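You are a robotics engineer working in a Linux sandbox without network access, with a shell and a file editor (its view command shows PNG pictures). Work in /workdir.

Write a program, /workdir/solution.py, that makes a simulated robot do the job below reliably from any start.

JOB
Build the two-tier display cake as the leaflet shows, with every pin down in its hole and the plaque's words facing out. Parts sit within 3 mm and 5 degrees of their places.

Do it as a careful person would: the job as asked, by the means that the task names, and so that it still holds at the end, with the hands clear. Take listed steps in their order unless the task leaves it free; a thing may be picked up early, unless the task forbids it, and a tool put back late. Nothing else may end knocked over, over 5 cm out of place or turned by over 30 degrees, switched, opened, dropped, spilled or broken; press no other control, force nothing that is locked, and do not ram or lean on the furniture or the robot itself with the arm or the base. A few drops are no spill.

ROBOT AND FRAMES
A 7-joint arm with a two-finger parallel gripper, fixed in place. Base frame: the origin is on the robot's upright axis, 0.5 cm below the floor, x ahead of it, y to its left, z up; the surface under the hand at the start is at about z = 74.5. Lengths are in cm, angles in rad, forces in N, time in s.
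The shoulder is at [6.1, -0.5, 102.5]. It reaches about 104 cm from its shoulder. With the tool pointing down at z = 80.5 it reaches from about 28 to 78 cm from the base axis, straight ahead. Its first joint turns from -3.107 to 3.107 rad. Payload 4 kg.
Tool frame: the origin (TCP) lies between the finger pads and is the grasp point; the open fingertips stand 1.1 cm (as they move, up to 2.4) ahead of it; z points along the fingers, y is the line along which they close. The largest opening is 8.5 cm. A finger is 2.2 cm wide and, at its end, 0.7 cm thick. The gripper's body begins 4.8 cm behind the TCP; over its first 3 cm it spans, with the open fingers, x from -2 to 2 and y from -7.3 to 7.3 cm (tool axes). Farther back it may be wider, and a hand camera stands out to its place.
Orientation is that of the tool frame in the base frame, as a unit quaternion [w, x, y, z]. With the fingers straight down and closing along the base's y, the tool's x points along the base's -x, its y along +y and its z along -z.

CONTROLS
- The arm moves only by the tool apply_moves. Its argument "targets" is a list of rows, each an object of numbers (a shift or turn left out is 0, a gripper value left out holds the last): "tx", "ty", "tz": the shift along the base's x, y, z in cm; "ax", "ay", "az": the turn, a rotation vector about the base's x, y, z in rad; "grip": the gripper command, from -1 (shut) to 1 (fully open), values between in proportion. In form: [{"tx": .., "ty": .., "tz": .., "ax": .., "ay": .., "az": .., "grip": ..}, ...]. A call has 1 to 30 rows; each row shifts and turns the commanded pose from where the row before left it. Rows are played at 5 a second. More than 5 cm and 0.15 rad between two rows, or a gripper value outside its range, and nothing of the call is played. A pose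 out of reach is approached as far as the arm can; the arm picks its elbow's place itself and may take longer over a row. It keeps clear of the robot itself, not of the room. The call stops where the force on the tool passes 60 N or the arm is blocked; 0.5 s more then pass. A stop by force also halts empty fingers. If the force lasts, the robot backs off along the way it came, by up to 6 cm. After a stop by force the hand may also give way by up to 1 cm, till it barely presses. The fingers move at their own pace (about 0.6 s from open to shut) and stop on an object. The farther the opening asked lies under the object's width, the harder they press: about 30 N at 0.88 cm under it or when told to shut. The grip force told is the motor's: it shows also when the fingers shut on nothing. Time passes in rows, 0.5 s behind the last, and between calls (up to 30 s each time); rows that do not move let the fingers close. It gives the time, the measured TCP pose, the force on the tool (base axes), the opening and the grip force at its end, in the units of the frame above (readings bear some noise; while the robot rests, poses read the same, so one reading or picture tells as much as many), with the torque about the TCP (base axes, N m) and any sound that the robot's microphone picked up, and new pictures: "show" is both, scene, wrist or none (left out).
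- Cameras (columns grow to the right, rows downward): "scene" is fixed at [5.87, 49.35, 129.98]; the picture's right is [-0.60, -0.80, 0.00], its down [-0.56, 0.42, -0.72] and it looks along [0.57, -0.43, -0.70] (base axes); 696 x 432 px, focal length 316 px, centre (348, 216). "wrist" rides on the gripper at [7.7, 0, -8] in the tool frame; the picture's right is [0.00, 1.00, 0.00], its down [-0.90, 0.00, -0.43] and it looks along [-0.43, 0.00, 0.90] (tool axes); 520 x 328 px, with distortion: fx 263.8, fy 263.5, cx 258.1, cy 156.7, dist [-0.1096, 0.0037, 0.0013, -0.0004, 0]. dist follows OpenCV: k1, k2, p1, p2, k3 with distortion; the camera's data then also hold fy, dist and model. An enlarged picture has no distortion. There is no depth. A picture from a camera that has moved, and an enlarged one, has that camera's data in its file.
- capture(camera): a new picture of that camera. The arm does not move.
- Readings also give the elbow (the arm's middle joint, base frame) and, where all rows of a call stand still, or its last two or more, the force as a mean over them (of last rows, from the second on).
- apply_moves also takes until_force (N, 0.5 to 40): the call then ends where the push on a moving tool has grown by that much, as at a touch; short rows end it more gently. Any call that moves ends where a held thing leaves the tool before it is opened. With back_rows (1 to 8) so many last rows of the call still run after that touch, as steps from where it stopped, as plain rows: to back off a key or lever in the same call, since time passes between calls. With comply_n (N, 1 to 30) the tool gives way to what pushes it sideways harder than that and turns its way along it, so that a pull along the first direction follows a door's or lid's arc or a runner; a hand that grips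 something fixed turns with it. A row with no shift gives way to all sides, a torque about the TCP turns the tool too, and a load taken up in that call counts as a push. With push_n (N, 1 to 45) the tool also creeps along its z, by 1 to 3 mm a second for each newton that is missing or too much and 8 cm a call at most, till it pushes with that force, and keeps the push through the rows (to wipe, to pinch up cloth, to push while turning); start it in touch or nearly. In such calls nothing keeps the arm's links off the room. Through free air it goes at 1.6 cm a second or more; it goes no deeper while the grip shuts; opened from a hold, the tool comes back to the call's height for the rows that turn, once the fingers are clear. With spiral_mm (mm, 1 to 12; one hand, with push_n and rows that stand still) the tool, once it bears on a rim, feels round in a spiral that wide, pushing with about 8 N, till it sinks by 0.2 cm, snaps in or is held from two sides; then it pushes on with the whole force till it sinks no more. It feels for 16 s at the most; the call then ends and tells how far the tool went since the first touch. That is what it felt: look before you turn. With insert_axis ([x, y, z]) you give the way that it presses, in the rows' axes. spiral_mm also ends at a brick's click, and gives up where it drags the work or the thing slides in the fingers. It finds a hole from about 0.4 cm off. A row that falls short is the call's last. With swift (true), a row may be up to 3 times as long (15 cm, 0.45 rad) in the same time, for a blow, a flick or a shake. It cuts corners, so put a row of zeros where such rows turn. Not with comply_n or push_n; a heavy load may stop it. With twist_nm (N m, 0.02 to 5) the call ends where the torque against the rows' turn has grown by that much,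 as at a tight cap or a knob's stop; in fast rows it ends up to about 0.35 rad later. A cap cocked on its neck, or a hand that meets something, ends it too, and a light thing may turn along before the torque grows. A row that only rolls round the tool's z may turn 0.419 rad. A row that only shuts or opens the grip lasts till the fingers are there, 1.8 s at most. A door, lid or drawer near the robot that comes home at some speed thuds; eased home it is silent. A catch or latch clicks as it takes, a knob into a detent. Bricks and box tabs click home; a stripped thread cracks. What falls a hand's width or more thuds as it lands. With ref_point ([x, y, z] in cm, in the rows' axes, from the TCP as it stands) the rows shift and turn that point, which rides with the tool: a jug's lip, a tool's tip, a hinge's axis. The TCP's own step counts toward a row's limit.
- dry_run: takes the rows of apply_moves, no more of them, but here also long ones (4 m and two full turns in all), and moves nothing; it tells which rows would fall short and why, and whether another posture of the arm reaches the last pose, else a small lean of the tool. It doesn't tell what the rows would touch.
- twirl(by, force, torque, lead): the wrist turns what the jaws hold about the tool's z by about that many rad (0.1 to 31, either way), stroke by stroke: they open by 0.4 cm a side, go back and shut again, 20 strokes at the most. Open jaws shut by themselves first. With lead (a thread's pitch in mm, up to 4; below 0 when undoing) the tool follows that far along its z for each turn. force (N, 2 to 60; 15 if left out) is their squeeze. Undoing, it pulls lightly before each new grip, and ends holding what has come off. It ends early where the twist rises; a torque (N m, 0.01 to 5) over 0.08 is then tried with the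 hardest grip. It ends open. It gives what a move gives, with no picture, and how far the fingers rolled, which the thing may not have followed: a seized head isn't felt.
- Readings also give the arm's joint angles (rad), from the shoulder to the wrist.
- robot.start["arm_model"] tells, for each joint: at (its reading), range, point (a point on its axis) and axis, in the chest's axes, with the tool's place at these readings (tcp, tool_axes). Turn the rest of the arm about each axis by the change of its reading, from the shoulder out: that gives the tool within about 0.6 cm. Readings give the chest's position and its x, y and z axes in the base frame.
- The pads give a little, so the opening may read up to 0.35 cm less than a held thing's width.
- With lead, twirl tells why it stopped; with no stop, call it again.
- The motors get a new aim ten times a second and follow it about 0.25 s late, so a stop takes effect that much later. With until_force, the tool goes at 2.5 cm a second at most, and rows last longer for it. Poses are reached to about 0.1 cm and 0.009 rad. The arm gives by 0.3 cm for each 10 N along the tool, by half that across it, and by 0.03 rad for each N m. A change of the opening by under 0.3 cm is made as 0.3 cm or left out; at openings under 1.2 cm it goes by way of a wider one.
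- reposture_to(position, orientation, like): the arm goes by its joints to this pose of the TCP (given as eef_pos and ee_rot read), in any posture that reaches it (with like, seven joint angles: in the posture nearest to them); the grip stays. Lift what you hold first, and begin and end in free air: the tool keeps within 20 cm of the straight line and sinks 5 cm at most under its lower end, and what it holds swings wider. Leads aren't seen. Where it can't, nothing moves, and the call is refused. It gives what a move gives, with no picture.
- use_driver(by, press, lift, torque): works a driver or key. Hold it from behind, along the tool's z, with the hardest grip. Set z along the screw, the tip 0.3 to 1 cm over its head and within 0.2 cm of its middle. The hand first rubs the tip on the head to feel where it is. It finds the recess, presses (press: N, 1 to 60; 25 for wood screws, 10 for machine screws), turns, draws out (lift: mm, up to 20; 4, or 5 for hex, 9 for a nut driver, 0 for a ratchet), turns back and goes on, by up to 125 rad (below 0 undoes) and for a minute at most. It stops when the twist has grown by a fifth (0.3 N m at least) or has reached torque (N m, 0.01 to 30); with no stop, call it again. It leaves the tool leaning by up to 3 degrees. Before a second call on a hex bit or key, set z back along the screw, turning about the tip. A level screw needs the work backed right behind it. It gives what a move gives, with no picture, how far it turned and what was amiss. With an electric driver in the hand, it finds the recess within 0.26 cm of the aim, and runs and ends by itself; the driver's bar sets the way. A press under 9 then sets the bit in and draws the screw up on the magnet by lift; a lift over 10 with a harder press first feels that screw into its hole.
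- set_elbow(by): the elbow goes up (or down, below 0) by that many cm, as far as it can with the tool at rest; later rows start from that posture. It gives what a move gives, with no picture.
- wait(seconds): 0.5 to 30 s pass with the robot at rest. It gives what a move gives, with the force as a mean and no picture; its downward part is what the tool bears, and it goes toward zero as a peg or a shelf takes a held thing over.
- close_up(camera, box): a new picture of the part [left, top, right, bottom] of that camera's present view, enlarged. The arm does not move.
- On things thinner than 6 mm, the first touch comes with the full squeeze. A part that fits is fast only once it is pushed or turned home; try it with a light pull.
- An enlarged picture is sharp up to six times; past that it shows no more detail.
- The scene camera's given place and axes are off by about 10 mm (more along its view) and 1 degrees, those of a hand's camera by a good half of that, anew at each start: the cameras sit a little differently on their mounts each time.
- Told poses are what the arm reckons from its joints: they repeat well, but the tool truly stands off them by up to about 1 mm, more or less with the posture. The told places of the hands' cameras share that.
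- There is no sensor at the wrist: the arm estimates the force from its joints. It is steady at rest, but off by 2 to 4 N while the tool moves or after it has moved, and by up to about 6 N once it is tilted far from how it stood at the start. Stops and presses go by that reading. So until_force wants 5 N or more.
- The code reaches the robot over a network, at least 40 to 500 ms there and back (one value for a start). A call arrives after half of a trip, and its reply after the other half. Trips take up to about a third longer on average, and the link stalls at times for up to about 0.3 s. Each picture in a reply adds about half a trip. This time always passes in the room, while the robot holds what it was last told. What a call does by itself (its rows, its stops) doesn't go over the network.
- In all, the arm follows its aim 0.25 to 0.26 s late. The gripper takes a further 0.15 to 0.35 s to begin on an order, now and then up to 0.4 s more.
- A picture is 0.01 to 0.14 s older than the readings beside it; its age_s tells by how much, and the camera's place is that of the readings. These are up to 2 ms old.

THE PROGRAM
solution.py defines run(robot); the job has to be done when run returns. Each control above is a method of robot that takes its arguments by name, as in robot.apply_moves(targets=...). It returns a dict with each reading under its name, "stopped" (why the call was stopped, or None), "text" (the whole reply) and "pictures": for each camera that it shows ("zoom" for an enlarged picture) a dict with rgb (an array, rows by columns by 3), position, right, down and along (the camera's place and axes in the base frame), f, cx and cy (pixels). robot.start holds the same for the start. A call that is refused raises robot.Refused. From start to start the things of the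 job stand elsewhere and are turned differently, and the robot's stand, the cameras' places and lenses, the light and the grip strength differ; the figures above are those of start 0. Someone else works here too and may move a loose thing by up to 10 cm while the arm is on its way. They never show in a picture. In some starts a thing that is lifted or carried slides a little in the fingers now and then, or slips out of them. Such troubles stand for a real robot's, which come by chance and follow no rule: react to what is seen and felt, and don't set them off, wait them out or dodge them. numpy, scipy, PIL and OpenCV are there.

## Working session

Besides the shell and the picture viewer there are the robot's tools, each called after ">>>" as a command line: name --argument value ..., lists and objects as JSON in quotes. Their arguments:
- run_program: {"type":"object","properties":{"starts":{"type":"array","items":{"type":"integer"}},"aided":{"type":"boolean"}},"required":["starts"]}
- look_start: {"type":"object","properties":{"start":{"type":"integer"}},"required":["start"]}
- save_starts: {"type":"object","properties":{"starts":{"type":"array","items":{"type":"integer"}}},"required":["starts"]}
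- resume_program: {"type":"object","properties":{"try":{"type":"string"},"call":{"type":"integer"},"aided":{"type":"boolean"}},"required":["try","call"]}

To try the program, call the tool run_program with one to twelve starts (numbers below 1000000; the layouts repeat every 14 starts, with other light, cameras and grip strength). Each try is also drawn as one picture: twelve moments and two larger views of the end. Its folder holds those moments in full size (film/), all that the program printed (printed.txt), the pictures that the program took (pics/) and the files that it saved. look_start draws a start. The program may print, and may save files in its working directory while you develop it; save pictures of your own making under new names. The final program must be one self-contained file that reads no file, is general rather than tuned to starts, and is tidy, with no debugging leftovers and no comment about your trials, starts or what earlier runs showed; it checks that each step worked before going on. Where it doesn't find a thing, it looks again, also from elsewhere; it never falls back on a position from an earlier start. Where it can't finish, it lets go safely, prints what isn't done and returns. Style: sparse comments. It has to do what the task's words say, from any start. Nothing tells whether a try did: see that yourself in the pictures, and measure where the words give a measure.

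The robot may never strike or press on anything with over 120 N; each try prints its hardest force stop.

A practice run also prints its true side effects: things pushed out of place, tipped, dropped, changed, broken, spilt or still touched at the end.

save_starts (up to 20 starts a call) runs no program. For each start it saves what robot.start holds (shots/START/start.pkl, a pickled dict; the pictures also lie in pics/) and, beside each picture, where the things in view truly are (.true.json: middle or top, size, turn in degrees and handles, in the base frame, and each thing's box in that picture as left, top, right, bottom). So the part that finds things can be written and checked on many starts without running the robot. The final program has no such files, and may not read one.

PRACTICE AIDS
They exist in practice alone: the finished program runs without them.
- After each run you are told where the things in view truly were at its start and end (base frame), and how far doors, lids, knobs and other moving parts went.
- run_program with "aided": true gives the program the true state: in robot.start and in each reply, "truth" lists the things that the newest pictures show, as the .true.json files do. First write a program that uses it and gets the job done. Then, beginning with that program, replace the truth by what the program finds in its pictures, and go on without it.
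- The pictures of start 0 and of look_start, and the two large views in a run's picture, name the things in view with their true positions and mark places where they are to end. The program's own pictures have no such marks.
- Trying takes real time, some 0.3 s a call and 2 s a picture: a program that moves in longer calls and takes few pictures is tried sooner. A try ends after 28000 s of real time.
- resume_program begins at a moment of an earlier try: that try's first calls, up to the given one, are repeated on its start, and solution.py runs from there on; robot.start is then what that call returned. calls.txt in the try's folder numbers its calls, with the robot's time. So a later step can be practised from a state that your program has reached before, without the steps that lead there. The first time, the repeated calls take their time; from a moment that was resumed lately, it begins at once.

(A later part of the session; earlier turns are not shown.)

```bash
cd /workdir; wc -l dev/src/*; ls; ls runs* 2>/dev/null | tail
```

```text
   128 dev/src/10_base.py
   160 dev/src/20_arm.py
   211 dev/src/30_view.py
   326 dev/src/40_shape.py
    93 dev/src/50_chart.py
    95 dev/src/60_move.py
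   104 dev/src/70_cake.py
   183 dev/src/72_find.py
   166 dev/src/74_measure.py
   195 dev/src/76_scene.py
   151 dev/src/80_plan.py
   124 dev/src/85_survey.py
   361 dev/src/90_job.py
  2297 total
__pycache__
dev
pics
runs
shots
solution.py
start0
031_start55
032_start55
033_start55
034_start55
035_start37
035_start44
035_start45
035_start46
035_start47
035_start48
```

```bash
cd /workdir; cat dev/src/90_job.py
```

```text
# ---------------------------------------------------------------- handling

SQUEEZE = 0.9
FIRM_GRIP = 18.5  # N
HOVER = 7.0
ON_THE_RIM = PIN_LENGTH + 0.12
PROBES = [[(0, 0)], [(0, 0), (0.27, 0), (-0.27, 0)], [(0.14, 0.24), (0.14, -0.24), (-0.14, -0.24), (-0.14, 0.24)],
          [(0, 0), (0.52, 0), (-0.52, 0)]]


def way_up(tool):
    """Upward, along the faces of the pads."""
    return unit(UP - tool.y * tool.y[2])


def centred(kind, in_tool, grasp):
    """A part's pose in the tool frame once the pads have pushed it into line."""
    due = grasp.tool.inverse()
    turn = rot(swing(in_tool.z, in_tool.z * [1, 0, 1])) if kind in (PILLAR, CANDLE) else np.eye(3)
    return kind.about(np.where(LEFT > 0, kind.centre(due), kind.centre(in_tool)), turn @ in_tool.R)


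class Hand:
    """Takes, carries and sets down one part at a time."""

    def __init__(self, surveyor):
        self.surveyor, self.mover, self.scene = surveyor, surveyor.mover, surveyor.scene
        self.arm, self.camera, self.kin = surveyor.arm, surveyor.camera, surveyor.kin
        self.part = self.grasp = self.as_taken = None
        self.pin_seen = False

    def held_pose(self):
        return self.arm.pose @ self.grasp.tool.inverse()

    def hold(self, part, grasp):
        self.part, self.grasp = part, grasp
        self.arm.load = grasp.tool.inverse().carry(part.kind.points) if part else NOTHING

    def go_above(self, tool, way, relief):
        stops = self.kin.drawn_in(tool.shifted(outer([4.0, 6.0, 8.0, 11.0], way)))
        roomy = relief.roomy(stops, self.arm.opening, self.arm.load)
        self.mover.travel(stops[roomy.argmax() if roomy.any() else 2], relief)

    def rise(self, heights, way):
        self.arm.play(self.kin.drawn_in(self.arm.pose.shifted(outer(heights, way)), 0.4))

    def squeeze(self, kind, width):
        """Closes the fingers on a part; on the small cake, which a full grip can crush, no harder than needed."""
        for under in (0.3, 0.42, 0.54, 0.66) if kind is SMALL_CAKE else ():
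            self.arm.set_opening(width - under)
            trace("squeeze", under, self.arm.opening, self.arm.grip_force)
            if self.arm.grip_force > FIRM_GRIP:
                return
            self.arm.set_opening(width + 0.4)
        self.arm.set_opening(width - SQUEEZE)

    def grip(self, part, plan):
        arm, kind, tool = self.arm, part.kind, plan.tool
        arm.set_opening(plan.grasp.width + plan.room)
        overhung = kind is SMALL_CAKE and not part.upright
        way = unit(way_up(tool) - overhung * tool.z)
        self.go_above(tool, way, self.scene.relief())
        above = arm.pose
        try:
            if not arm.slide(tool.shifted(2.5 * way), until_force=12):
                raise Setback(f"something is in the way to a {kind.name}")
            view = self.camera.close(part.centre, kind.reach + 0.7)
            seen = refit(kind, part.pose, [view], [0.1, 0.1, 0.03, 0.005, 0.005, 0.005], sunk=part.upright)
            if seen is None or norm(kind.centre(seen) - part.centre) > 0.55:
                self.scene.lost_at[kind] = part.centre
                raise Setback(f"a {kind.name} has been moved")
            shift = kind.centre(seen) - part.centre
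            trace("last look", shift @ tool.R)
            flat = kind in (PLAQUE, CANDLE) and not part.upright  # the fingertips have to brush the ground
            part.pose, tool = part.pose.shifted(shift), tool.shifted(shift - 0.15 * flat * UP)
            arm.play(tool.shifted(outer(np.linspace(2.3, 0, 8), way)), until_force=8)
            if not arm.stopped and norm(arm.pose.p - tool.p) > 0.25:
                arm.slide(tool, 0.3, until_force=8)
            if norm(arm.pose.p - tool.p) > 0.5:
                raise Setback(f"the fingers did not get down to a {kind.name}")
            if arm.stopped and not flat:
                arm.slide(arm.pose.shifted(0.2 * UP))
            narrowest = kind.width(kind.middle) if kind.round else plan.grasp.width
            self.squeeze(kind, narrowest)
            trace("gripped", arm.opening, plan.grasp.width, arm.grip_force, (arm.pose.p - tool.p) @ tool.R)
            if not narrowest - 0.5 < arm.opening < plan.grasp.width + 0.45:
                arm.set_opening(max(arm.opening, plan.grasp.width) + plan.room)
                raise Setback(f"the fingers missed a {kind.name}")
        except Setback:
            arm.slide(above)
            raise
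        self.scene.loose.remove(part)
        self.scene.lost_at.pop(kind, None)
        in_tool = centred(kind, arm.pose.inverse() @ part.pose, plan.grasp)
        self.hold(part, Grasp(in_tool.inverse(), min(plan.grasp.width, arm.opening + 0.25)))
        self.as_taken, self.pin_seen = self.grasp, False

    def lift(self):
        axis = self.held_pose().z
        self.rise([0.3, 0.7, 1.2, 1.8, 2.8, 4.0], axis if 0.9 < axis[2] < 0.997 else UP)

    def has_part(self):
        if self.part and self.arm.slipped:
            self.arm.set_opening(self.arm.asked)
        if self.part and (self.arm.opening < self.grasp.width - 0.55 or self.arm.grip_force < 1.5):
            self.scene.lost_at[self.part.kind] = self.arm.pose.p
            self.hold(None, None)
        return self.part is not None

    def check_grasp(self):
        """Sees how the part lies in the fingers now."""
        arm, kind = self.arm, self.part.kind
        if not self.has_part():
            raise Setback(f"a {kind.name} slipped out of the fingers")
        view = self.camera.close(kind.centre(self.held_pose()), kind.reach + 0.5)
        pose = arm.pose @ self.as_taken.tool.inverse()
        seen = refit_held(kind, pose, view)
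        trace("in hand", Part(kind, seen or pose), seen and (kind.centre(seen) - kind.centre(pose)) @ arm.pose.R, seen and np.degrees(rotvec(seen.R @ pose.R.T) @ arm.pose.R))
        if seen:
            self.hold(self.part, Grasp(seen.inverse() @ arm.pose, self.grasp.width))
        self.pin_seen |= not kind.round or pin_evidence(kind, self.held_pose()[None], view)[0] > 0.05

    def planner(self):
        return Planner(self.kin, self.scene, self.part, spare=0.4)

    def feel_down(self, pose, start):
        """Lowers the held part to a pose, gently from a height on; gives the height at which it touched."""
        arm, tool, end = self.arm, pose @ self.grasp.tool, -1.0
        above = tool.shifted(max(arm.pose.p[2] - tool.p[2] - 4.5, start + 0.2) * UP)
        if arm.play([*line(arm.pose, above, 2), *line(above, tool.shifted((start + 0.1) * UP), 2)], until_force=12):
            arm.play(tool.shifted(outer(np.arange(start, end, -0.12), UP)), until_force=6)
        trace("felt", arm.pose.p - tool.p, bool(arm.stopped), "F")
        height = arm.pose.p[2] - tool.p[2]
        if not arm.stopped and height > end + 0.35:
            arm.slide(arm.pose.shifted((height - end) * UP))
            return height + 0.1
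        return height if arm.stopped else np.inf

    def press(self, pose):
        """Pushes the held part gently down toward a pose as long as it gives way; gives the height that is left."""
        arm, tool = self.arm, pose @ self.grasp.tool
        for _ in range(6):
            height = arm.pose.p[2]
            arm.slide(Pose(at_height(tool.p, height - (0.5 if self.part.kind is CANDLE else 0.65)), tool.R), 0.2)
            trace("press", arm.pose.p - tool.p, "F")
            if height - arm.pose.p[2] < 0.1:
                break
        return arm.pose.p[2] - tool.p[2]

    def let_go(self):
        arm = self.arm
        arm.set_opening(max(arm.opening, self.grasp.width) + RELEASE_ROOM)
        self.hold(None, None)
        self.rise([0.4, 1.0, 1.8, 2.8, 4.2, 6.0], way_up(arm.pose))

    def put_down(self, first_choice):
        kind, planner = self.part.kind, self.planner()
        for rest in planner.places_to_put_down(self.grasp, first_choice):
            tool = rest @ self.grasp.tool
            self.go_above(tool, way_up(tool), planner.relief)
            touch = self.feel_down(rest, 0.7 if rest.z[2] < 0.9 else PIN_LENGTH + 0.5)
            if touch < (1.6 if kind is SMALL_CAKE else 0.72):
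                self.scene.loose.insert(0, Part(kind, rest))
                return self.let_go()
            self.lift()
            self.check_grasp()
        raise Setback(f"there is no place to put a {kind.name} down")

    def see_cake(self, relief):
        """Checks the cake's place from above a seat; the small cake hides it there, so that is moved to each side."""
        above, views = self.arm.pose, [self.camera.wide()]
        if self.part.kind is SMALL_CAKE:
            for side in (-1, 1):
                with suppress(Setback):
                    self.mover.travel(self.kin.drawn_in(above.shifted(side * 11 * above.y + 3 * UP)), relief)
                    views.append(self.camera.wide())
            self.mover.travel(above, relief)
        return self.scene.track_cake(views)

    def hover(self, seat, turn):
        """Brings the part over its seat and looks at both; gives the pose that the part is to take."""
        scene, kind = self.scene, self.part.kind
        for looked_around in (False, True):
            planner = self.planner()
            cost, turned = planner.seating((scene.pose_of(seat) @ Pose(R=rot_z(turn)))[None], self.grasp[None])
            if cost.min() == np.inf:
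                raise Setback(f"a {kind.name} cannot be seated as it is held")
            on_cake = scene.cake.inverse() @ turned[0, 0]
            above = (turned[0, 0] @ self.grasp.tool).shifted((HOVER - min(seat.place[2], 0)) * UP)
            self.mover.travel(self.kin.drawn_in(above), planner.relief)
            if self.see_cake(planner.relief) or looked_around:
                self.check_grasp()
                return scene.cake @ on_cake
            if kind is SMALL_CAKE:  # it would swing in the fingers while the hand looks around
                raise Setback("the large cake has been moved")
            self.surveyor.find_cake_again()

    def find_hidden_pins(self, seat):
        """The turn in which the small cake's pins, set a little aside, meet the pillars' rims; and at what height."""
        found = []
        for turn in rad([0, 60]):
            found.append((self.feel_down(self.hover(seat, turn) @ Pose(R=rot_z(rad(13.5))), PIN_LENGTH + 0.6), turn))
            self.lift()
            if found[-1][0] == np.inf:
                raise Setback("the small cake finds no pillars under it")
            if found[-1][0] > 0.8:
                break
        return max(found)

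    def insert(self, seat):
        """Feels for the seat's hole with the pin, at first where it is seen and then around that place."""
        arm, kind = self.arm, self.part.kind
        rim, turn = self.find_hidden_pins(seat) if kind is SMALL_CAKE else (ON_THE_RIM, 0.0)
        for offsets in PROBES:
            seen = self.hover(seat, turn)
            if not self.pin_seen:
                raise Setback(f"the pin of a {kind.name} does not point down")
            across = unit(at_height(arm.pose.y, 0))
            for goal in seen.shifted(offsets @ np.array([np.cross(UP, across), across])):
                depth = rim - self.feel_down(goal, rim + 0.4)
                if depth > (-0.3 if kind is CANDLE else 0.2):
                    depth = rim - self.press(goal)
                if depth > (0.25 if kind is CANDLE else 0.58):  # a candle that sticks would lift the small cake
                    return self.leave(seat, goal)
                if depth < -0.5:
                    break
                arm.slide(arm.pose.shifted((0.55 + max(depth, 0)) * UP), 0.4)
            self.lift()
        seat.doubtful = kind in (PILLAR, CANDLE)
        raise Setback(f"a {kind.name} does not go into its seat")

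    def leave(self, seat, goal):
        """Lets the part go in its seat and sees whether it is home."""
        kind = self.part.kind
        self.let_go()
        view = self.camera.close(kind.centre(goal), kind.reach + 0.7)
        pose = refit(kind, goal, [view], [0.05, 0.05, 0.2, 0.01, 0.01, 0.01], sunk=True)
        seat.filled = pose is not None and self.scene.is_home(seat, pose)
        trace("seated", seat.filled, Part(kind, goal), pose and pose.p - goal.p)
        if not seat.filled:
            seat.doubtful = True
            self.scene.loose.insert(0, Part(kind, goal))


# ---------------------------------------------------------------- the job

class Builder:
    """Works through the leaflet."""

    def __init__(self, surveyor):
        self.surveyor, self.scene, self.hand = surveyor, surveyor.scene, Hand(surveyor)

    def plan(self, part, seats):
        plan = Planner(self.surveyor.kin, self.scene, part).plan(seats)
        if plan.cost > 8:
            tight = Planner(self.surveyor.kin, self.scene, part, spare=0.6).plan(seats)
            plan = tight if tight.cost + 3 < plan.cost else plan
        trace("plan", plan)
        return plan

    def advance(self, seats):
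        """Takes one part a step closer to one of some empty seats of its kind."""
        scene, hand, kind = self.scene, self.hand, seats[0].kind
        part = next((part for part in scene.loose if part.kind is kind), None)
        if part is None:
            raise Setback(f"no loose {kind.name} is in sight")
        self.surveyor.measure(part)
        scene.loose.remove(part)
        seat = scene.seat_under(kind, part.pose)
        if seat and scene.is_home(seat, part.pose):
            seat.filled = True
            return
        scene.loose.append(part)
        seats = [seat] if seat else [seat for seat in seats if not seat.doubtful] or seats
        plan = self.plan(part, seats)
        if plan.cost == np.inf:
            seat, (part, plan) = None, self.obstacle_beside(part, seats)
        hand.grip(part, plan)
        if seat:
            goal = Pose(scene.pose_of(seat).p, rot(swing(part.pose.z, UP)) @ part.pose.R)
            hand.press(goal)
            return hand.leave(seat, goal)
        hand.lift()
        hand.check_grasp()
        if plan.seat:
            return hand.insert(plan.seat)
        hand.put_down(plan.rest)

    def obstacle_beside(self, part, seats):
        """A neighbour of a part that can be moved away, with the plan for that."""
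        for other in sorted(self.scene.loose, key=lambda other: flat_distance(other.centre, part.centre)):
            if other is not part and flat_distance(other.centre, part.centre) < 7 + other.kind.reach:
                self.surveyor.measure(other)
                if (plan := self.plan(other, seats if other.kind is part.kind else [])).cost < np.inf:
                    return other, plan
        raise Setback(f"a {part.kind.name} cannot be gripped where it lies")

    def recover(self):
        if self.hand.has_part():
            self.hand.put_down(self.hand.part.pose)
        self.surveyor.survey()

    def fill(self, kind):
        seats, setback = [seat for seat in self.scene.seats if seat.kind is kind], None
        for _ in range(8 + 5 * len(seats)):
            empty = [seat for seat in seats if not seat.filled]
            if not empty:
                return
            try:
                if setback:
                    self.recover()
                setback = self.advance(empty)
            except Setback as error:
                setback = error
                trace("SETBACK", error)
        raise Setback(setback or f"a {kind.name} could not be seated")

    def undone(self):
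        return [seat for seat in self.scene.seats if not seat.filled]

    def build(self):
        for _ in range(3):
            for kind in dict.fromkeys(seat.kind for seat in self.undone()):
                self.fill(kind)
            self.surveyor.inspect()
            if not self.undone():
                return

    def withdraw(self):
        """Sets down whatever is still held and takes the hand away from the cake."""
        hand, scene = self.hand, self.scene
        with suppress(Setback):
            if hand.has_part():
                hand.put_down(hand.part.pose)
        for spot in scene.open_spots(None, hand.kin.shoulder):
            with suppress(Setback):
                above = Pose(spot + 24 * UP, rot_z(bearing(spot - hand.kin.shoulder)) @ TOOL_DOWN)
                hand.mover.travel(hand.kin.drawn_in(above), scene.relief())
                if hand.has_part():
                    hand.arm.slide(Pose(spot, above.R), 0.4, until_force=6)
                    hand.let_go()
                return


def run(robot):
    arm = Arm(robot)
    surveyor = Surveyor(Mover(arm, Camera(robot, arm), Kinematics(robot.start)))
    try:
        surveyor.set_up(View(robot.start["pictures"]["scene"], Mount()))
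    except Setback as error:
        return print(f"Nothing is done: {error}.")
    trace("scene", surveyor)
    builder = Builder(surveyor)
    try:
        builder.build()
    except Setback as error:
        print(f"Stopped: {error}.")
    finally:
        builder.withdraw()
    missing = ", ".join(seat.kind.name for seat in builder.undone())
    print(f"Not in place: {missing}." if missing else "The cake is built.")
```

```bash
cd /workdir; cat dev/src/80_plan.py
```

```text
# ---------------------------------------------------------------- choosing grasps

STEEPEST_LEAN = rad(66)
RELEASE_ROOM = 0.8
HOP_COST = 2.0


@dataclass
class Grasp:
    """The tool's pose in a part's frame, the part's width there, and a cost; or arrays of these."""
    tool: Pose
    width: np.ndarray
    cost: np.ndarray = 0.0

    def __getitem__(self, index):
        return Grasp(self.tool[index], np.asarray(self.width)[index], np.asarray(self.cost)[index])


def fruit_between_pads(kind, tool, depth, off):
    """Where, in a tool's axes, the pads meet a fruit and how wide it is there: by its body, or else end to end."""
    for points in (kind.body.points, kind.points):
        across = tool.inverse().carry(points)
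        ends = across[[across[:, 1].argmin(), across[:, 1].argmax()]]
        middle, (aside, width, deeper) = np.r_[ends.mean(0)[:2], ends[:, 2].max()], np.ptp(ends, axis=0)
        x, y, z = (tool.inverse().carry(outer(np.linspace(-PIN_LENGTH, 0, 13), UP)) - middle).T
        pin_in_the_way = (abs(y) > width / 2) & (abs(x - off) < 1.45) & (z < depth + 0.35)
        if aside / 2 + abs(off) < 0.85 and np.hypot(aside, deeper) < 0.33 * width and not pin_in_the_way.any():
            return middle, width
    return None, 0


def grasp_at(kind, grip, spot, angle, skew, side):
    """One grasp of a part, or None if the pads would not hold it."""
    depth, off = spot[0], spot[1] * np.copysign(1, np.sin(2 * angle))
    tool = Pose(grip.height * UP, rot_z(side) @ rot(skew * AHEAD) @ rot(angle * LEFT) @ TOOL_DOWN)
    middle, width = np.zeros(3), grip.width or kind.width(grip.height)
    if kind.round:
        middle, width = fruit_between_pads(kind, tool, depth, off)
    if middle is None:
        return None
    tool = tool @ Pose(middle + [off, 0, depth - finger_tip(width)])
    return tool, round(width, 1), grip.cost + abs(skew) + 0.7 * max(1 - depth, 0) + abs(off)


@lru_cache(maxsize=None)
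def grasps_of(kind):
    sides = circle(2) if kind is PLAQUE else circle(24)[:24 // kind.symmetry]
    found = [grasp_at(kind, grip, *choice) for grip in kind.grips
             for choice in product(grip.spots, rad(grip.angles), rad(grip.skews), sides)]
    tools, widths, costs = zip(*filter(None, found))
    return Grasp(Pose.gather(tools), np.array(widths), np.array(costs))


@dataclass
class Plan:
    """How to take a part, and either the seat it goes into or where it is put down for a new grasp."""
    cost: float
    tool: Pose = None
    grasp: Grasp = None
    room: float = 0.0
    seat: Seat = None
    rest: Pose = None


def cheapest(plans):
    return min(plans, key=lambda plan: plan.cost, default=Plan(np.inf))


class Planner:
    """Weighs the ways of handling one part among everything else on the table."""

    def __init__(self, kinematics, scene, part, spare=1.0):
        self.kin, self.scene, self.part, self.kind = kinematics, scene, part, part.kind
        self.relief = scene.relief(part, spare)

    def access(self, poses, grasps, room, lift=2.5):
        """For poses of the part and grasps: the least cost over the part's symmetric turns, and its pose so turned."""
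        turned = poses[:, None] @ Pose(R=rot_z(circle(self.kind.symmetry)))
        up = turned.R[..., 2, :]
        lean, slant = np.arccos(np.clip(-up @ grasps.tool.z.T, -1, 1)), abs(up @ grasps.tool.y.T)
        cost = np.full(lean.shape, np.inf)
        for width in np.unique(grasps.width):
            options = np.argwhere((lean < STEEPEST_LEAN) & (slant < 0.27) & (grasps.width == width))
            for first in range(0, len(options), 1000):
                i, j, k = options[first:first + 1000].T
                tools = turned[i, j] @ grasps.tool[k]
                way = tools, tools.shifted(lift * UP), self.kin.drawn_in(tools.shifted((lift + 5) * UP), 1.5)
                slack = np.min([self.kin.slack(stop) for stop in way], 0)
                reached = slack > 0.13 * self.relief.spare - 0.1
                cost[i[reached], j[reached], k[reached]] = (ramp(slack[reached], 0.3, 0)
                                                            + 0.6 * self.relief.crowding(tools[reached], width, room))
        cost += 0.6 * lean ** 2 + 2.5 * slant
        return cost.min(1), turned[np.arange(len(cost))[:, None], cost.argmin(1)]

    def seating(self, poses, grasps):
        """As access, for seats. The camera should see the pin; a fruit may be let go with it most of the way in."""
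        rise = 0.45 * self.kind.round * UP
        cost, turned = self.access(poses.shifted(rise), grasps, RELEASE_ROOM, 7.5 if self.kind is PLAQUE else 2.5)
        pin_angle = np.arcsin(-grasps.tool.x[:, 2]) + (0 if self.kind.round else rad(20))
        return cost + 0.5 * ramp(pin_angle, rad(25), rad(5)) + 3 * ramp(pin_angle, rad(9), 0), turned.shifted(-rise)

    def rests(self):
        """For each of the best places to put the part down, the poses in which it can rest there."""
        scene, kind = self.scene, self.kind
        stand = [scene.plaque_stand @ Pose(R=rot_z(circle(2)))] if kind is PLAQUE and scene.plaque_stand else []
        return stand + [Pose.gather([kind.resting(spot, circle(12), tilt) for tilt in kind.rests])
                        for spot in scene.open_spots(self.part, self.kin.shoulder)]

    def plan(self, seats):
        """The best way to take the part on toward one of the seats, or just out of the way if there are none."""
        kind, grasps, pose = self.kind, grasps_of(self.kind), self.part.pose
        if kind.symmetry == 24:
            pose = Pose(pose.p, rot_z(bearing(pose.z)) @ rot(angle_between(pose.z, UP) * LEFT))
        (wide, wide_pose), (narrow, narrow_pose) = (self.access(pose[None], grasps, room) for room in (1.3, 0.6))
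        taking = np.minimum(wide[0], narrow[0] + 0.5) + grasps.cost

        def with_grasp(k, further_cost, **goal):
            turned, room = (wide_pose, 1.3) if wide[0, k] < narrow[0, k] + 0.5 else (narrow_pose, 0.6)
            return Plan(taking[k] + further_cost, turned[0, k] @ grasps.tool[k], grasps[k], room, **goal)

        final = np.flatnonzero((abs(grasps.tool.y[:, 2]) < 0.2) & (grasps.tool.z[:, 2] < -0.45))
        seating = np.full((1, len(final)), np.inf)
        if seats:
            seating = self.seating(Pose.gather([self.scene.pose_of(seat) for seat in seats]), grasps[final])[0]
        if kind is SMALL_CAKE and not self.part.upright:  # its turn is known only once it stands
            seats = []
        best = cheapest(with_grasp(k, cost, seat=seat) for seat, costs in zip(seats, seating) for k, cost in zip(final, costs))
        if kind is PLAQUE and self.scene.plaque_stand and not self.part.upright:
            seating = np.r_[seating, 1 + self.access(self.rests()[0], grasps[final], RELEASE_ROOM)[0]]
        usable = np.array([k for k in np.argsort(taking)[:120] if taking[k] < np.inf], int)
        for number, rests in enumerate(self.rests() if len(usable) else []):
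            if best.cost < HOP_COST + 2.0 + 0.7 * number:
                break
            way = flat_distance(kind.centre(rests), kind.centre(pose))
            retaking = self.access(rests.shifted(-0.12 * kind.round * UP), grasps[final], 1.5)[0]
            onward = np.interp((retaking + grasps.cost[final] + seating.min(0)).min(1), [0, 6, 15], [0, 6, 7.5])
            onward += 0.2 * (np.roll(onward, -12) - onward)  # it may tip over into its next rest
            unchanged = (way < 4) & (rests.z @ pose.z > 0.9) & ((rests.x @ pose.x > 0) | (kind is not PLAQUE))
            onward += np.where(unchanged, np.inf, 0.7 * angle_between(rests.z, UP) + 0.01 * way)
            further = HOP_COST + self.access(rests, grasps[usable], RELEASE_ROOM)[0] + onward[:, None]
            i, k = np.unravel_index(np.argmin(further + taking[usable]), further.shape)
            best = cheapest([best, with_grasp(usable[k], further[i, k], rest=rests[i])])
        return best

    def places_to_put_down(self, grasp, first_choice):
        for rests in [first_choice[None]] + self.rests():
            cost, turned = self.access(rests.shifted(0.15 * UP), grasp[None], RELEASE_ROOM)
            if cost.min() < np.inf:
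                yield turned[np.argmin(cost[:, 0] + angle_between(rests.z, UP)), 0]
```

```bash
cd /workdir; cat dev/seg.sh dev/x_drop.py; W=220 dev/seg.sh 035/44 600 800 'plan|measured|SETBACK|in hand' | head -50
```

```text
#!/bin/bash
# seg.sh 017/28 from to [regex]
awk -v a=$2 -v b=$3 '{n=substr($1,2)+0; if(n>=a&&n<=b)print}' /workdir/runs/${1/\//_start}/out.txt | grep -E "${4:-.}" | sed -E 's/ melon ball//; s/ t[0-9]+\]/]/; s/\[ +/[/g; s/ +/ /g; s/ \]/]/g; s/(^|[[ -])0\./\1./g' | cut -c1-${W:-170}

# practice only: let parts fall to exercise the recovery
DROPS={'plaque':[1],'pillar':[1],'candle':[1,3,5,7]}; ONLY=(PLAQUE,PILLAR,SMALL_CAKE,CANDLE); MAXSB=5; LIFTS={}
Builder.undone=lambda self:[s for s in self.scene.seats if not s.filled and s.kind in ONLY]
xfill=Builder.fill
def fill(self,kind):
    global ONLY
    try: xfill(self,kind)
    except Abort:
        if kind is not PLAQUE: raise
        ONLY=ONLY[1:]; SB.clear(); self.recover()
Builder.fill=fill
xgrip=Hand.grip
def grip(self,part,plan):
    xgrip(self,part,plan); n=LIFTS[part.kind.name]=LIFTS.get(part.kind.name,0)+1
    if n in DROPS.get(part.kind.name,[]) and part.pose.z[2]>.9 and flat_distance(part.centre,self.scene.cake.p)>13:
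        self.lift(); self.arm.slide(self.arm.pose.shifted(np.array([1.,.5*n,2.]))); self.arm.set_opening(self.grasp.width+.8); self.arm.set_opening(self.grasp.width-.9); trace('DROPPED')
Hand.grip=grip
[606 p227] measured candle [46.32 46.1 94.54] tilt .7 <true [-4.83 4.2 -.29] tilt 1> 2
[606 p227] plan cost 1.08 lean 11 gamma 10 skew 0 gc .00 room .6 seat [-3.2 1.85 9.83]
[624 p232] measured candle [48.65 11.46 76.19] tilt 93.0 <true [3.55 -13.9 -2.24] tilt 93> 3
[624 p232] plan cost 2.67 lean 33 gamma 60 skew 0 gc 1.61 room 1.3 seat [3.2 1.85 9.83]
[632 p234] in hand candle [48.72 11.39 80.26] tilt 92.9 <true [3.48 -13.83 -6.31] tilt 93> [.01 .03 .] [.03 .01 -.05]
[635 p236] in hand candle [40.24 44.05 101.04] tilt .5 <true [1.26 6.26 -6.79] tilt 1> [-. .04 -.] [.23 .01 -.39]
[648 p240] measured candle [51.89 -2.29 73.87] tilt 93.5 <true [-.04 -.04 .07] tilt 93> 3
[648 p240] plan cost 2.81 lean 34 gamma 60 skew 0 gc 1.61 room 1.3 seat [3.2 -1.85 9.83]
[656 p242] in hand candle [51.95 -2.24 77.86] tilt 93.5 <true [-.11 . -.01] tilt 93> [.02 .02 .01] [-.24 . .42]
[660 p244] in hand candle [39.11 47.51 101.04] tilt 1.1 <true [-.01 -.09 .11] tilt 0> [.01 .05 .01] [.21 . -.37]
[672 p248] measured candle [55.06 37.6 73.89] tilt 94.0 <true [-14.37 12.21 19.35] tilt 1> 3
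[672 p248] plan cost 13.48 lean 4 gamma 90 skew 0 gc 1.61 room .6 HOP [57.23 21.74 74.06] tilt 93.0
[680 p250] in hand candle [55.16 37.69 77.96] tilt 94.0 <true [-14.47 12.12 15.28] tilt 1> [.11 .02 .] [-. .01 .11]
[691 p253] measured candle [57.64 24.86 73.88] tilt 93.8 <true [-18.57 23.59 19.36] tilt 0> 3
[691 p253] plan cost 11.65 lean 4 gamma -90 skew 0 gc .75 room 1.3 HOP [54.13 24.84 74.06] tilt 93.0
[699 p255] in hand candle [57.68 24.93 77.85] tilt 93.8 <true [-18.61 23.52 15.38] tilt 0> [.15 . -.] [. . .41]
[710 p258] measured candle [57.18 24.87 73.87] tilt 93.7 <true [-17.13 22.63 19.36] tilt 0> 3
[710 p258] plan cost 11.64 lean 4 gamma -90 skew 0 gc .75 room 1.3 HOP [54.55 23.29 74.06] tilt 93.0
[718 p260] in hand candle [57.17 24.87 77.89] tilt 93.5 <true [-17.12 22.63 15.35] tilt 0> [-.05 .01 -.] [-. -.02 .29]
[730 p263] measured candle [57.23 24.83 73.88] tilt 93.9 <true [-17.32 23.15 19.35] tilt 0> 3
[730 p263] plan cost 11.64 lean 4 gamma -90 skew 0 gc .75 room 1.3 HOP [54.13 24.84 74.06] tilt 93.0
[738 p265] in hand candle [57.19 24.82 77.87] tilt 94.0 <true [-17.27 23.16 15.36] tilt 0> [-.04 .02 -.] [-. -.02 .2]
[749 p268] measured candle [57.22 24.77 73.87] tilt 93.6 <true [-17.17 22.73 19.37] tilt 0> 3
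[749 p268] plan cost 11.65 lean 4 gamma -90 skew 0 gc .75 room 1.3 HOP [54.55 23.29 74.06] tilt 93.0
[757 p270] in hand candle [57.21 24.89 77.84] tilt 93.4 <true [-17.17 22.6 15.4] tilt 0> [-.09 .01 -.] [-. -.01 .43]
[769 p273] measured candle [57.3 24.88 73.88] tilt 93.3 <true [-17.38 23.1 19.36] tilt 0> 3
[769 p273] plan cost 11.63 lean 3 gamma -90 skew 0 gc .75 room 1.3 HOP [54.13 24.84 74.06] tilt 93.0
[777 p275] in hand candle [57.26 24.93 77.83] tilt 93.2 <true [-17.34 23.05 15.42] tilt 0> [-.01 .01 -.] [. -.01 .31]
[788 p278] measured candle [57.19 24.84 73.87] tilt 93.6 <true [-17.15 22.66 19.37] tilt 0> 3
[788 p278] plan cost 11.65 lean 4 gamma -90 skew 0 gc .75 room 1.3 HOP [54.55 23.29 74.06] tilt 93.0
[796 p280] in hand candle [57.19 24.76 77.81] tilt 93.4 <true [-17.14 22.74 15.43] tilt 0> [-.03 .01 -.] [-. -.01 .41]
```

```bash
cd /workdir; sed -n 1,175p dev/src/40_shape.py
```

```text
# ---------------------------------------------------------------- the parts
# A part's frame lies where its pin meets its body, with z up; the plaque's words face along x.

PIN_LENGTH = 1.2


@dataclass(eq=False)
class Piece:
    """A convex piece of a part: turned from a profile of (height, radius), or flat between faces at some x."""
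    colour: str
    profile: list
    faces: tuple = ()

    @cached_property
    def points(self):
        if self.faces:
            return np.array([[x, y, h] for h, r in self.profile for x in self.faces for y in (-r, r)])
        return np.vstack([at_height(r * heading(circle(40)), h) for h, r in self.profile])

    @property
    def tinted(self):
        return self.colour not in ("white", "any")

    def radius(self, height):
        return np.interp(height, *np.transpose(self.profile), left=0, right=0)

    def heights(self, count):
        return np.linspace(self.profile[0][0], self.profile[-1][0], 2 * count + 1)[1::2]


@dataclass
class Grip:
    """Ways to hold a part at one height.

    spots: where that place lies on the pads, from their tips and off their middle.
    angles, skews: in degrees, between the part's axis and the fingers, and between it and the pads.
    """
    height: float
    spots: list
    angles: list
    skews: tuple = (0,)
    cost: float = 0.0
    width: float = None


@dataclass(eq=False)
class Kind:
    """A kind of part: pieces from the pin up, the height of its middle, and the tilts in which it rests."""
    name: str
    pieces: list
    middle: float
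    rests: tuple
    grips: list
    symmetry: int = 24

    @property
    def body(self):
        return self.pieces[-1]

    @property
    def round(self):
        return self.middle < 1.4

    @cached_property
    def points(self):
        return np.vstack([piece.points for piece in self.pieces])

    @cached_property
    def reach(self):
        return norm(self.points - self.middle * UP, axis=1).max()

    def width(self, height):
        return 2 * max(piece.radius(height) for piece in self.pieces)

    def centre(self, pose):
        return pose.p + self.middle * pose.z

    def about(self, centre, turn):
        return Pose(centre - self.middle * turn[..., 2], turn)

    def resting(self, ground, yaw, tilt):
        """Poses of the part on points of the ground."""
        turn = rot_z(yaw) @ rot(rad(tilt) * LEFT)
        lowest = ((self.points - self.middle * UP) @ rot(rad(tilt) * LEFT)[2]).min()
        return self.about(ground - lowest * UP, turn)


def fruit(name, colour, profile, middle, rests):
    return Kind(name, [THIN_PIN, Piece(colour, profile)], middle, rests, [
        Grip(middle, [(0.95, 0), (0.7, 0), (0.5, 0), (0.5, 0.25)], range(10, 56, 5)),
        Grip(middle, [(0.6, 0)] + ANYWHERE, range(-172, 180, 15), (0, -14, 14, -28, 28, -40, 40), 0.05),
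        Grip(middle, [(0.7, 0), (0.45, 0)] + ANYWHERE, range(-180, 180, 20), (-50, 50, -60, 60, -72, 72, -88, 88), 0.5)])


ANYWHERE = [(0.95, 0), (0.9, 0.5), (0.9, -0.5), (0.45, 0.4), (0.45, -0.4)]
FROM_THE_SIDE = [sign * angle for angle in range(45, 136, 15) for sign in (1, -1)]
THIN_PIN = Piece("white", [(-PIN_LENGTH, 0.12), (-0.87, 0.2), (0, 0.2)])
BALL = [(1.25 + 1.35 * np.sin(a), 1.35 * np.cos(a)) for a in np.linspace(-1.35, 1.55, 21)]
BERRY = [(0.1, 0.4), (0.2, 0.79), (0.35, 1.03), (0.55, 1.23), (0.8, 1.33), (1.1, 1.345), (1.5, 1.3), (2.0, 1.12),
         (2.5, 0.88), (2.9, 0.66), (3.15, 0.36), (3.28, 0.1)]
STRAWBERRY = fruit("strawberry", "red", BERRY, 1.2, (87, 110))
GREEN_BALL = fruit("green melon ball", "green", BALL, 1.25, (60, 85, 111, 144, 180))
ORANGE_BALL = fruit("orange melon ball", "orange", BALL, 1.25, GREEN_BALL.rests)
PLAQUE = Kind("plaque", [Piece("white", [(-PIN_LENGTH, 1.98), (-0.85, 2.2), (0, 2.2)], (-0.15, 0.15)),
                         Piece("any", [(0, 3.6), (3.1, 3.6)], (-0.15, 0.15))],
              1.55, (-90, 90),
              [Grip(2.3, [(1.2, 0), (0.8, 0), (1.0, 0.65)], np.arange(-39, 40, 1.5), (0, -5, 5, -10, 10)),
               Grip(1.9, [(0.03, 1.07), (0.5, 0.6)], [*range(-100, -24, 5), *range(25, 101, 5)], cost=-0.4)], 1)
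PILLAR = Kind("pillar", [Piece("white", [(-PIN_LENGTH, 0.26), (-0.83, 0.4), (0, 0.4)]),
                         Piece("white", [(0, 1.0), (0.3, 1.0), (0.65, 0.77)]),
                         Piece("white", [(0.65, 0.77), (3.85, 0.77)]),
                         Piece("white", [(3.85, 0.77), (4.7, 1.0), (5.0, 1.0)])],
              2.5, (0, 90), [Grip(4.85, [(1.1, 0)], range(-40, 41, 10)),
                             Grip(4.85, [(0.5, 0.45)], (-50, -40, -30, 30, 40, 50), cost=0.4),
                             Grip(2.3, [(0.65, 0), (0.4, 0.45)], FROM_THE_SIDE, cost=0.3)])
CANDLE = Kind("candle", [THIN_PIN, Piece("white", [(0, 0.45), (0.5, 0.68), (0.6, 0.68)]),
                         Piece("blue", [(0.6, 0.37), (5.6, 0.37)])],
              3.1, (93,), [Grip(4.3, [(1.2, 0)], range(-40, 41, 10)),
                           Grip(2.8, [(0.36, 0), (0.2, 0.75)], FROM_THE_SIDE, cost=0.3)])
SMALL_CAKE = Kind("small cake", [Piece("white", [(-PIN_LENGTH, 4.0), (0, 4.0)]), Piece("white", [(0, 5.8), (0.4, 5.8)]),
                                 Piece("pink", [(0.4, 5.2), (4.7, 5.2)]),
                                 Piece("any", [(4.7, 1.0), (6.3, 1.8), (8.6, 0.1)])],
                  4.7, (0, 100), [Grip(6.4, [(1.0, 0), (0.6, 0)], range(-60, 61, 15)),
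                                  Grip(2.4, [(-4.1, 0)], (0,), (-90, 90), cost=0.5, width=5.0)], 3)


# ---------------------------------------------------------------- outlines of parts in pictures

def edge_score(kind, poses, views):
    """For many poses: how clearly the views show the sides of each piece where they would be."""
    total = 0
    for piece in kind.pieces:
        heights = piece.heights(5)
        radius = piece.radius(heights)[:, None]
        margin = min(0.25, 0.6 * radius.max())
        found, looked = 0.5, 3.0
        for view, side in product(views, (-1, 1)):
            axis = poses.carry(outer(heights, UP))
            sight = unit(view.origin - axis)
            out = side * unit(np.cross(poses.z[:, None], sight))
            inside, outside = (view.project(axis + (radius + shift) * out) for shift in (-margin, margin))
            layer = view.layer(piece.colour)
            score = view.sample(layer, inside) * view.contrast(inside, outside)
            if piece.tinted:
                score *= 1 - 0.5 * view.sample(layer, outside)
            shown = view.sample(view.free, inside)
            if piece is not kind.body and kind.round:
                to_body = kind.centre(poses)[:, None] - axis
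                shown *= (dot(to_body, sight) < 0) | (norm(np.cross(to_body, sight), axis=-1) > 1.4)
            found, looked = found + (shown * score).sum(1), looked + shown.sum(1)
        total = total + found / looked
    return total / len(kind.pieces)


def pin_evidence(kind, poses, view):
    """For many poses of a fruit: above 0 where a view shows its pin as a pale bar, below 0 where it fails to."""
    axis = poses.carry(outer(np.linspace(-0.15, -1.1, 6), UP))
    sight, to_body = unit(view.origin - axis), kind.centre(poses)[:, None] - axis
    across = unit(np.cross(poses.z[:, None], sight))
    left, *inside, right = (view.project(axis + shift * across) for shift in (-0.3, -0.11, 0, 0.11, 0.3))
    a, colour, b = (view.sample(view.rgb, np.array(pixels)) for pixels in (left, inside, right))
    ground = a + (b - a) * np.clip(dot(colour - a, b - a) / (dot(b - a, b - a) + 1e-6), 0, 1)[..., None]
    bar = (norm(colour - ground, axis=-1) / (norm(ground, axis=-1) + 0.2) * np.where((colour - ground).sum(-1) > 0, 1, 0.5)
           * view.sample(view.layer("pale"), np.array(inside)))
    shown = view.sees(axis) & ((dot(to_body, sight) < 0) | (norm(np.cross(to_body, sight), axis=-1) > 1.45))
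    return (shown * ((bar / (bar + 0.08)).mean(0) - 0.2)).mean(1)


def plaque_score(poses, views, margin=0.25):
    """For many poses of the plaque: how clearly its faces' borders show, with colour on the front alone."""
    border = np.array([(a, b) for a in (-1, 1) for b in (-0.9, -0.45, 0, 0.45, 0.9)])
    border = np.r_[border, border[:, ::-1]]
    x, y, z = PLAQUE.body.points.max(0)
    faces = [(AHEAD, [x, 0, z / 2], UP, z / 2), (-AHEAD, [-x, 0, z / 2], UP, z / 2), (UP, [0, 0, z], AHEAD, x)]
    total = 0
```

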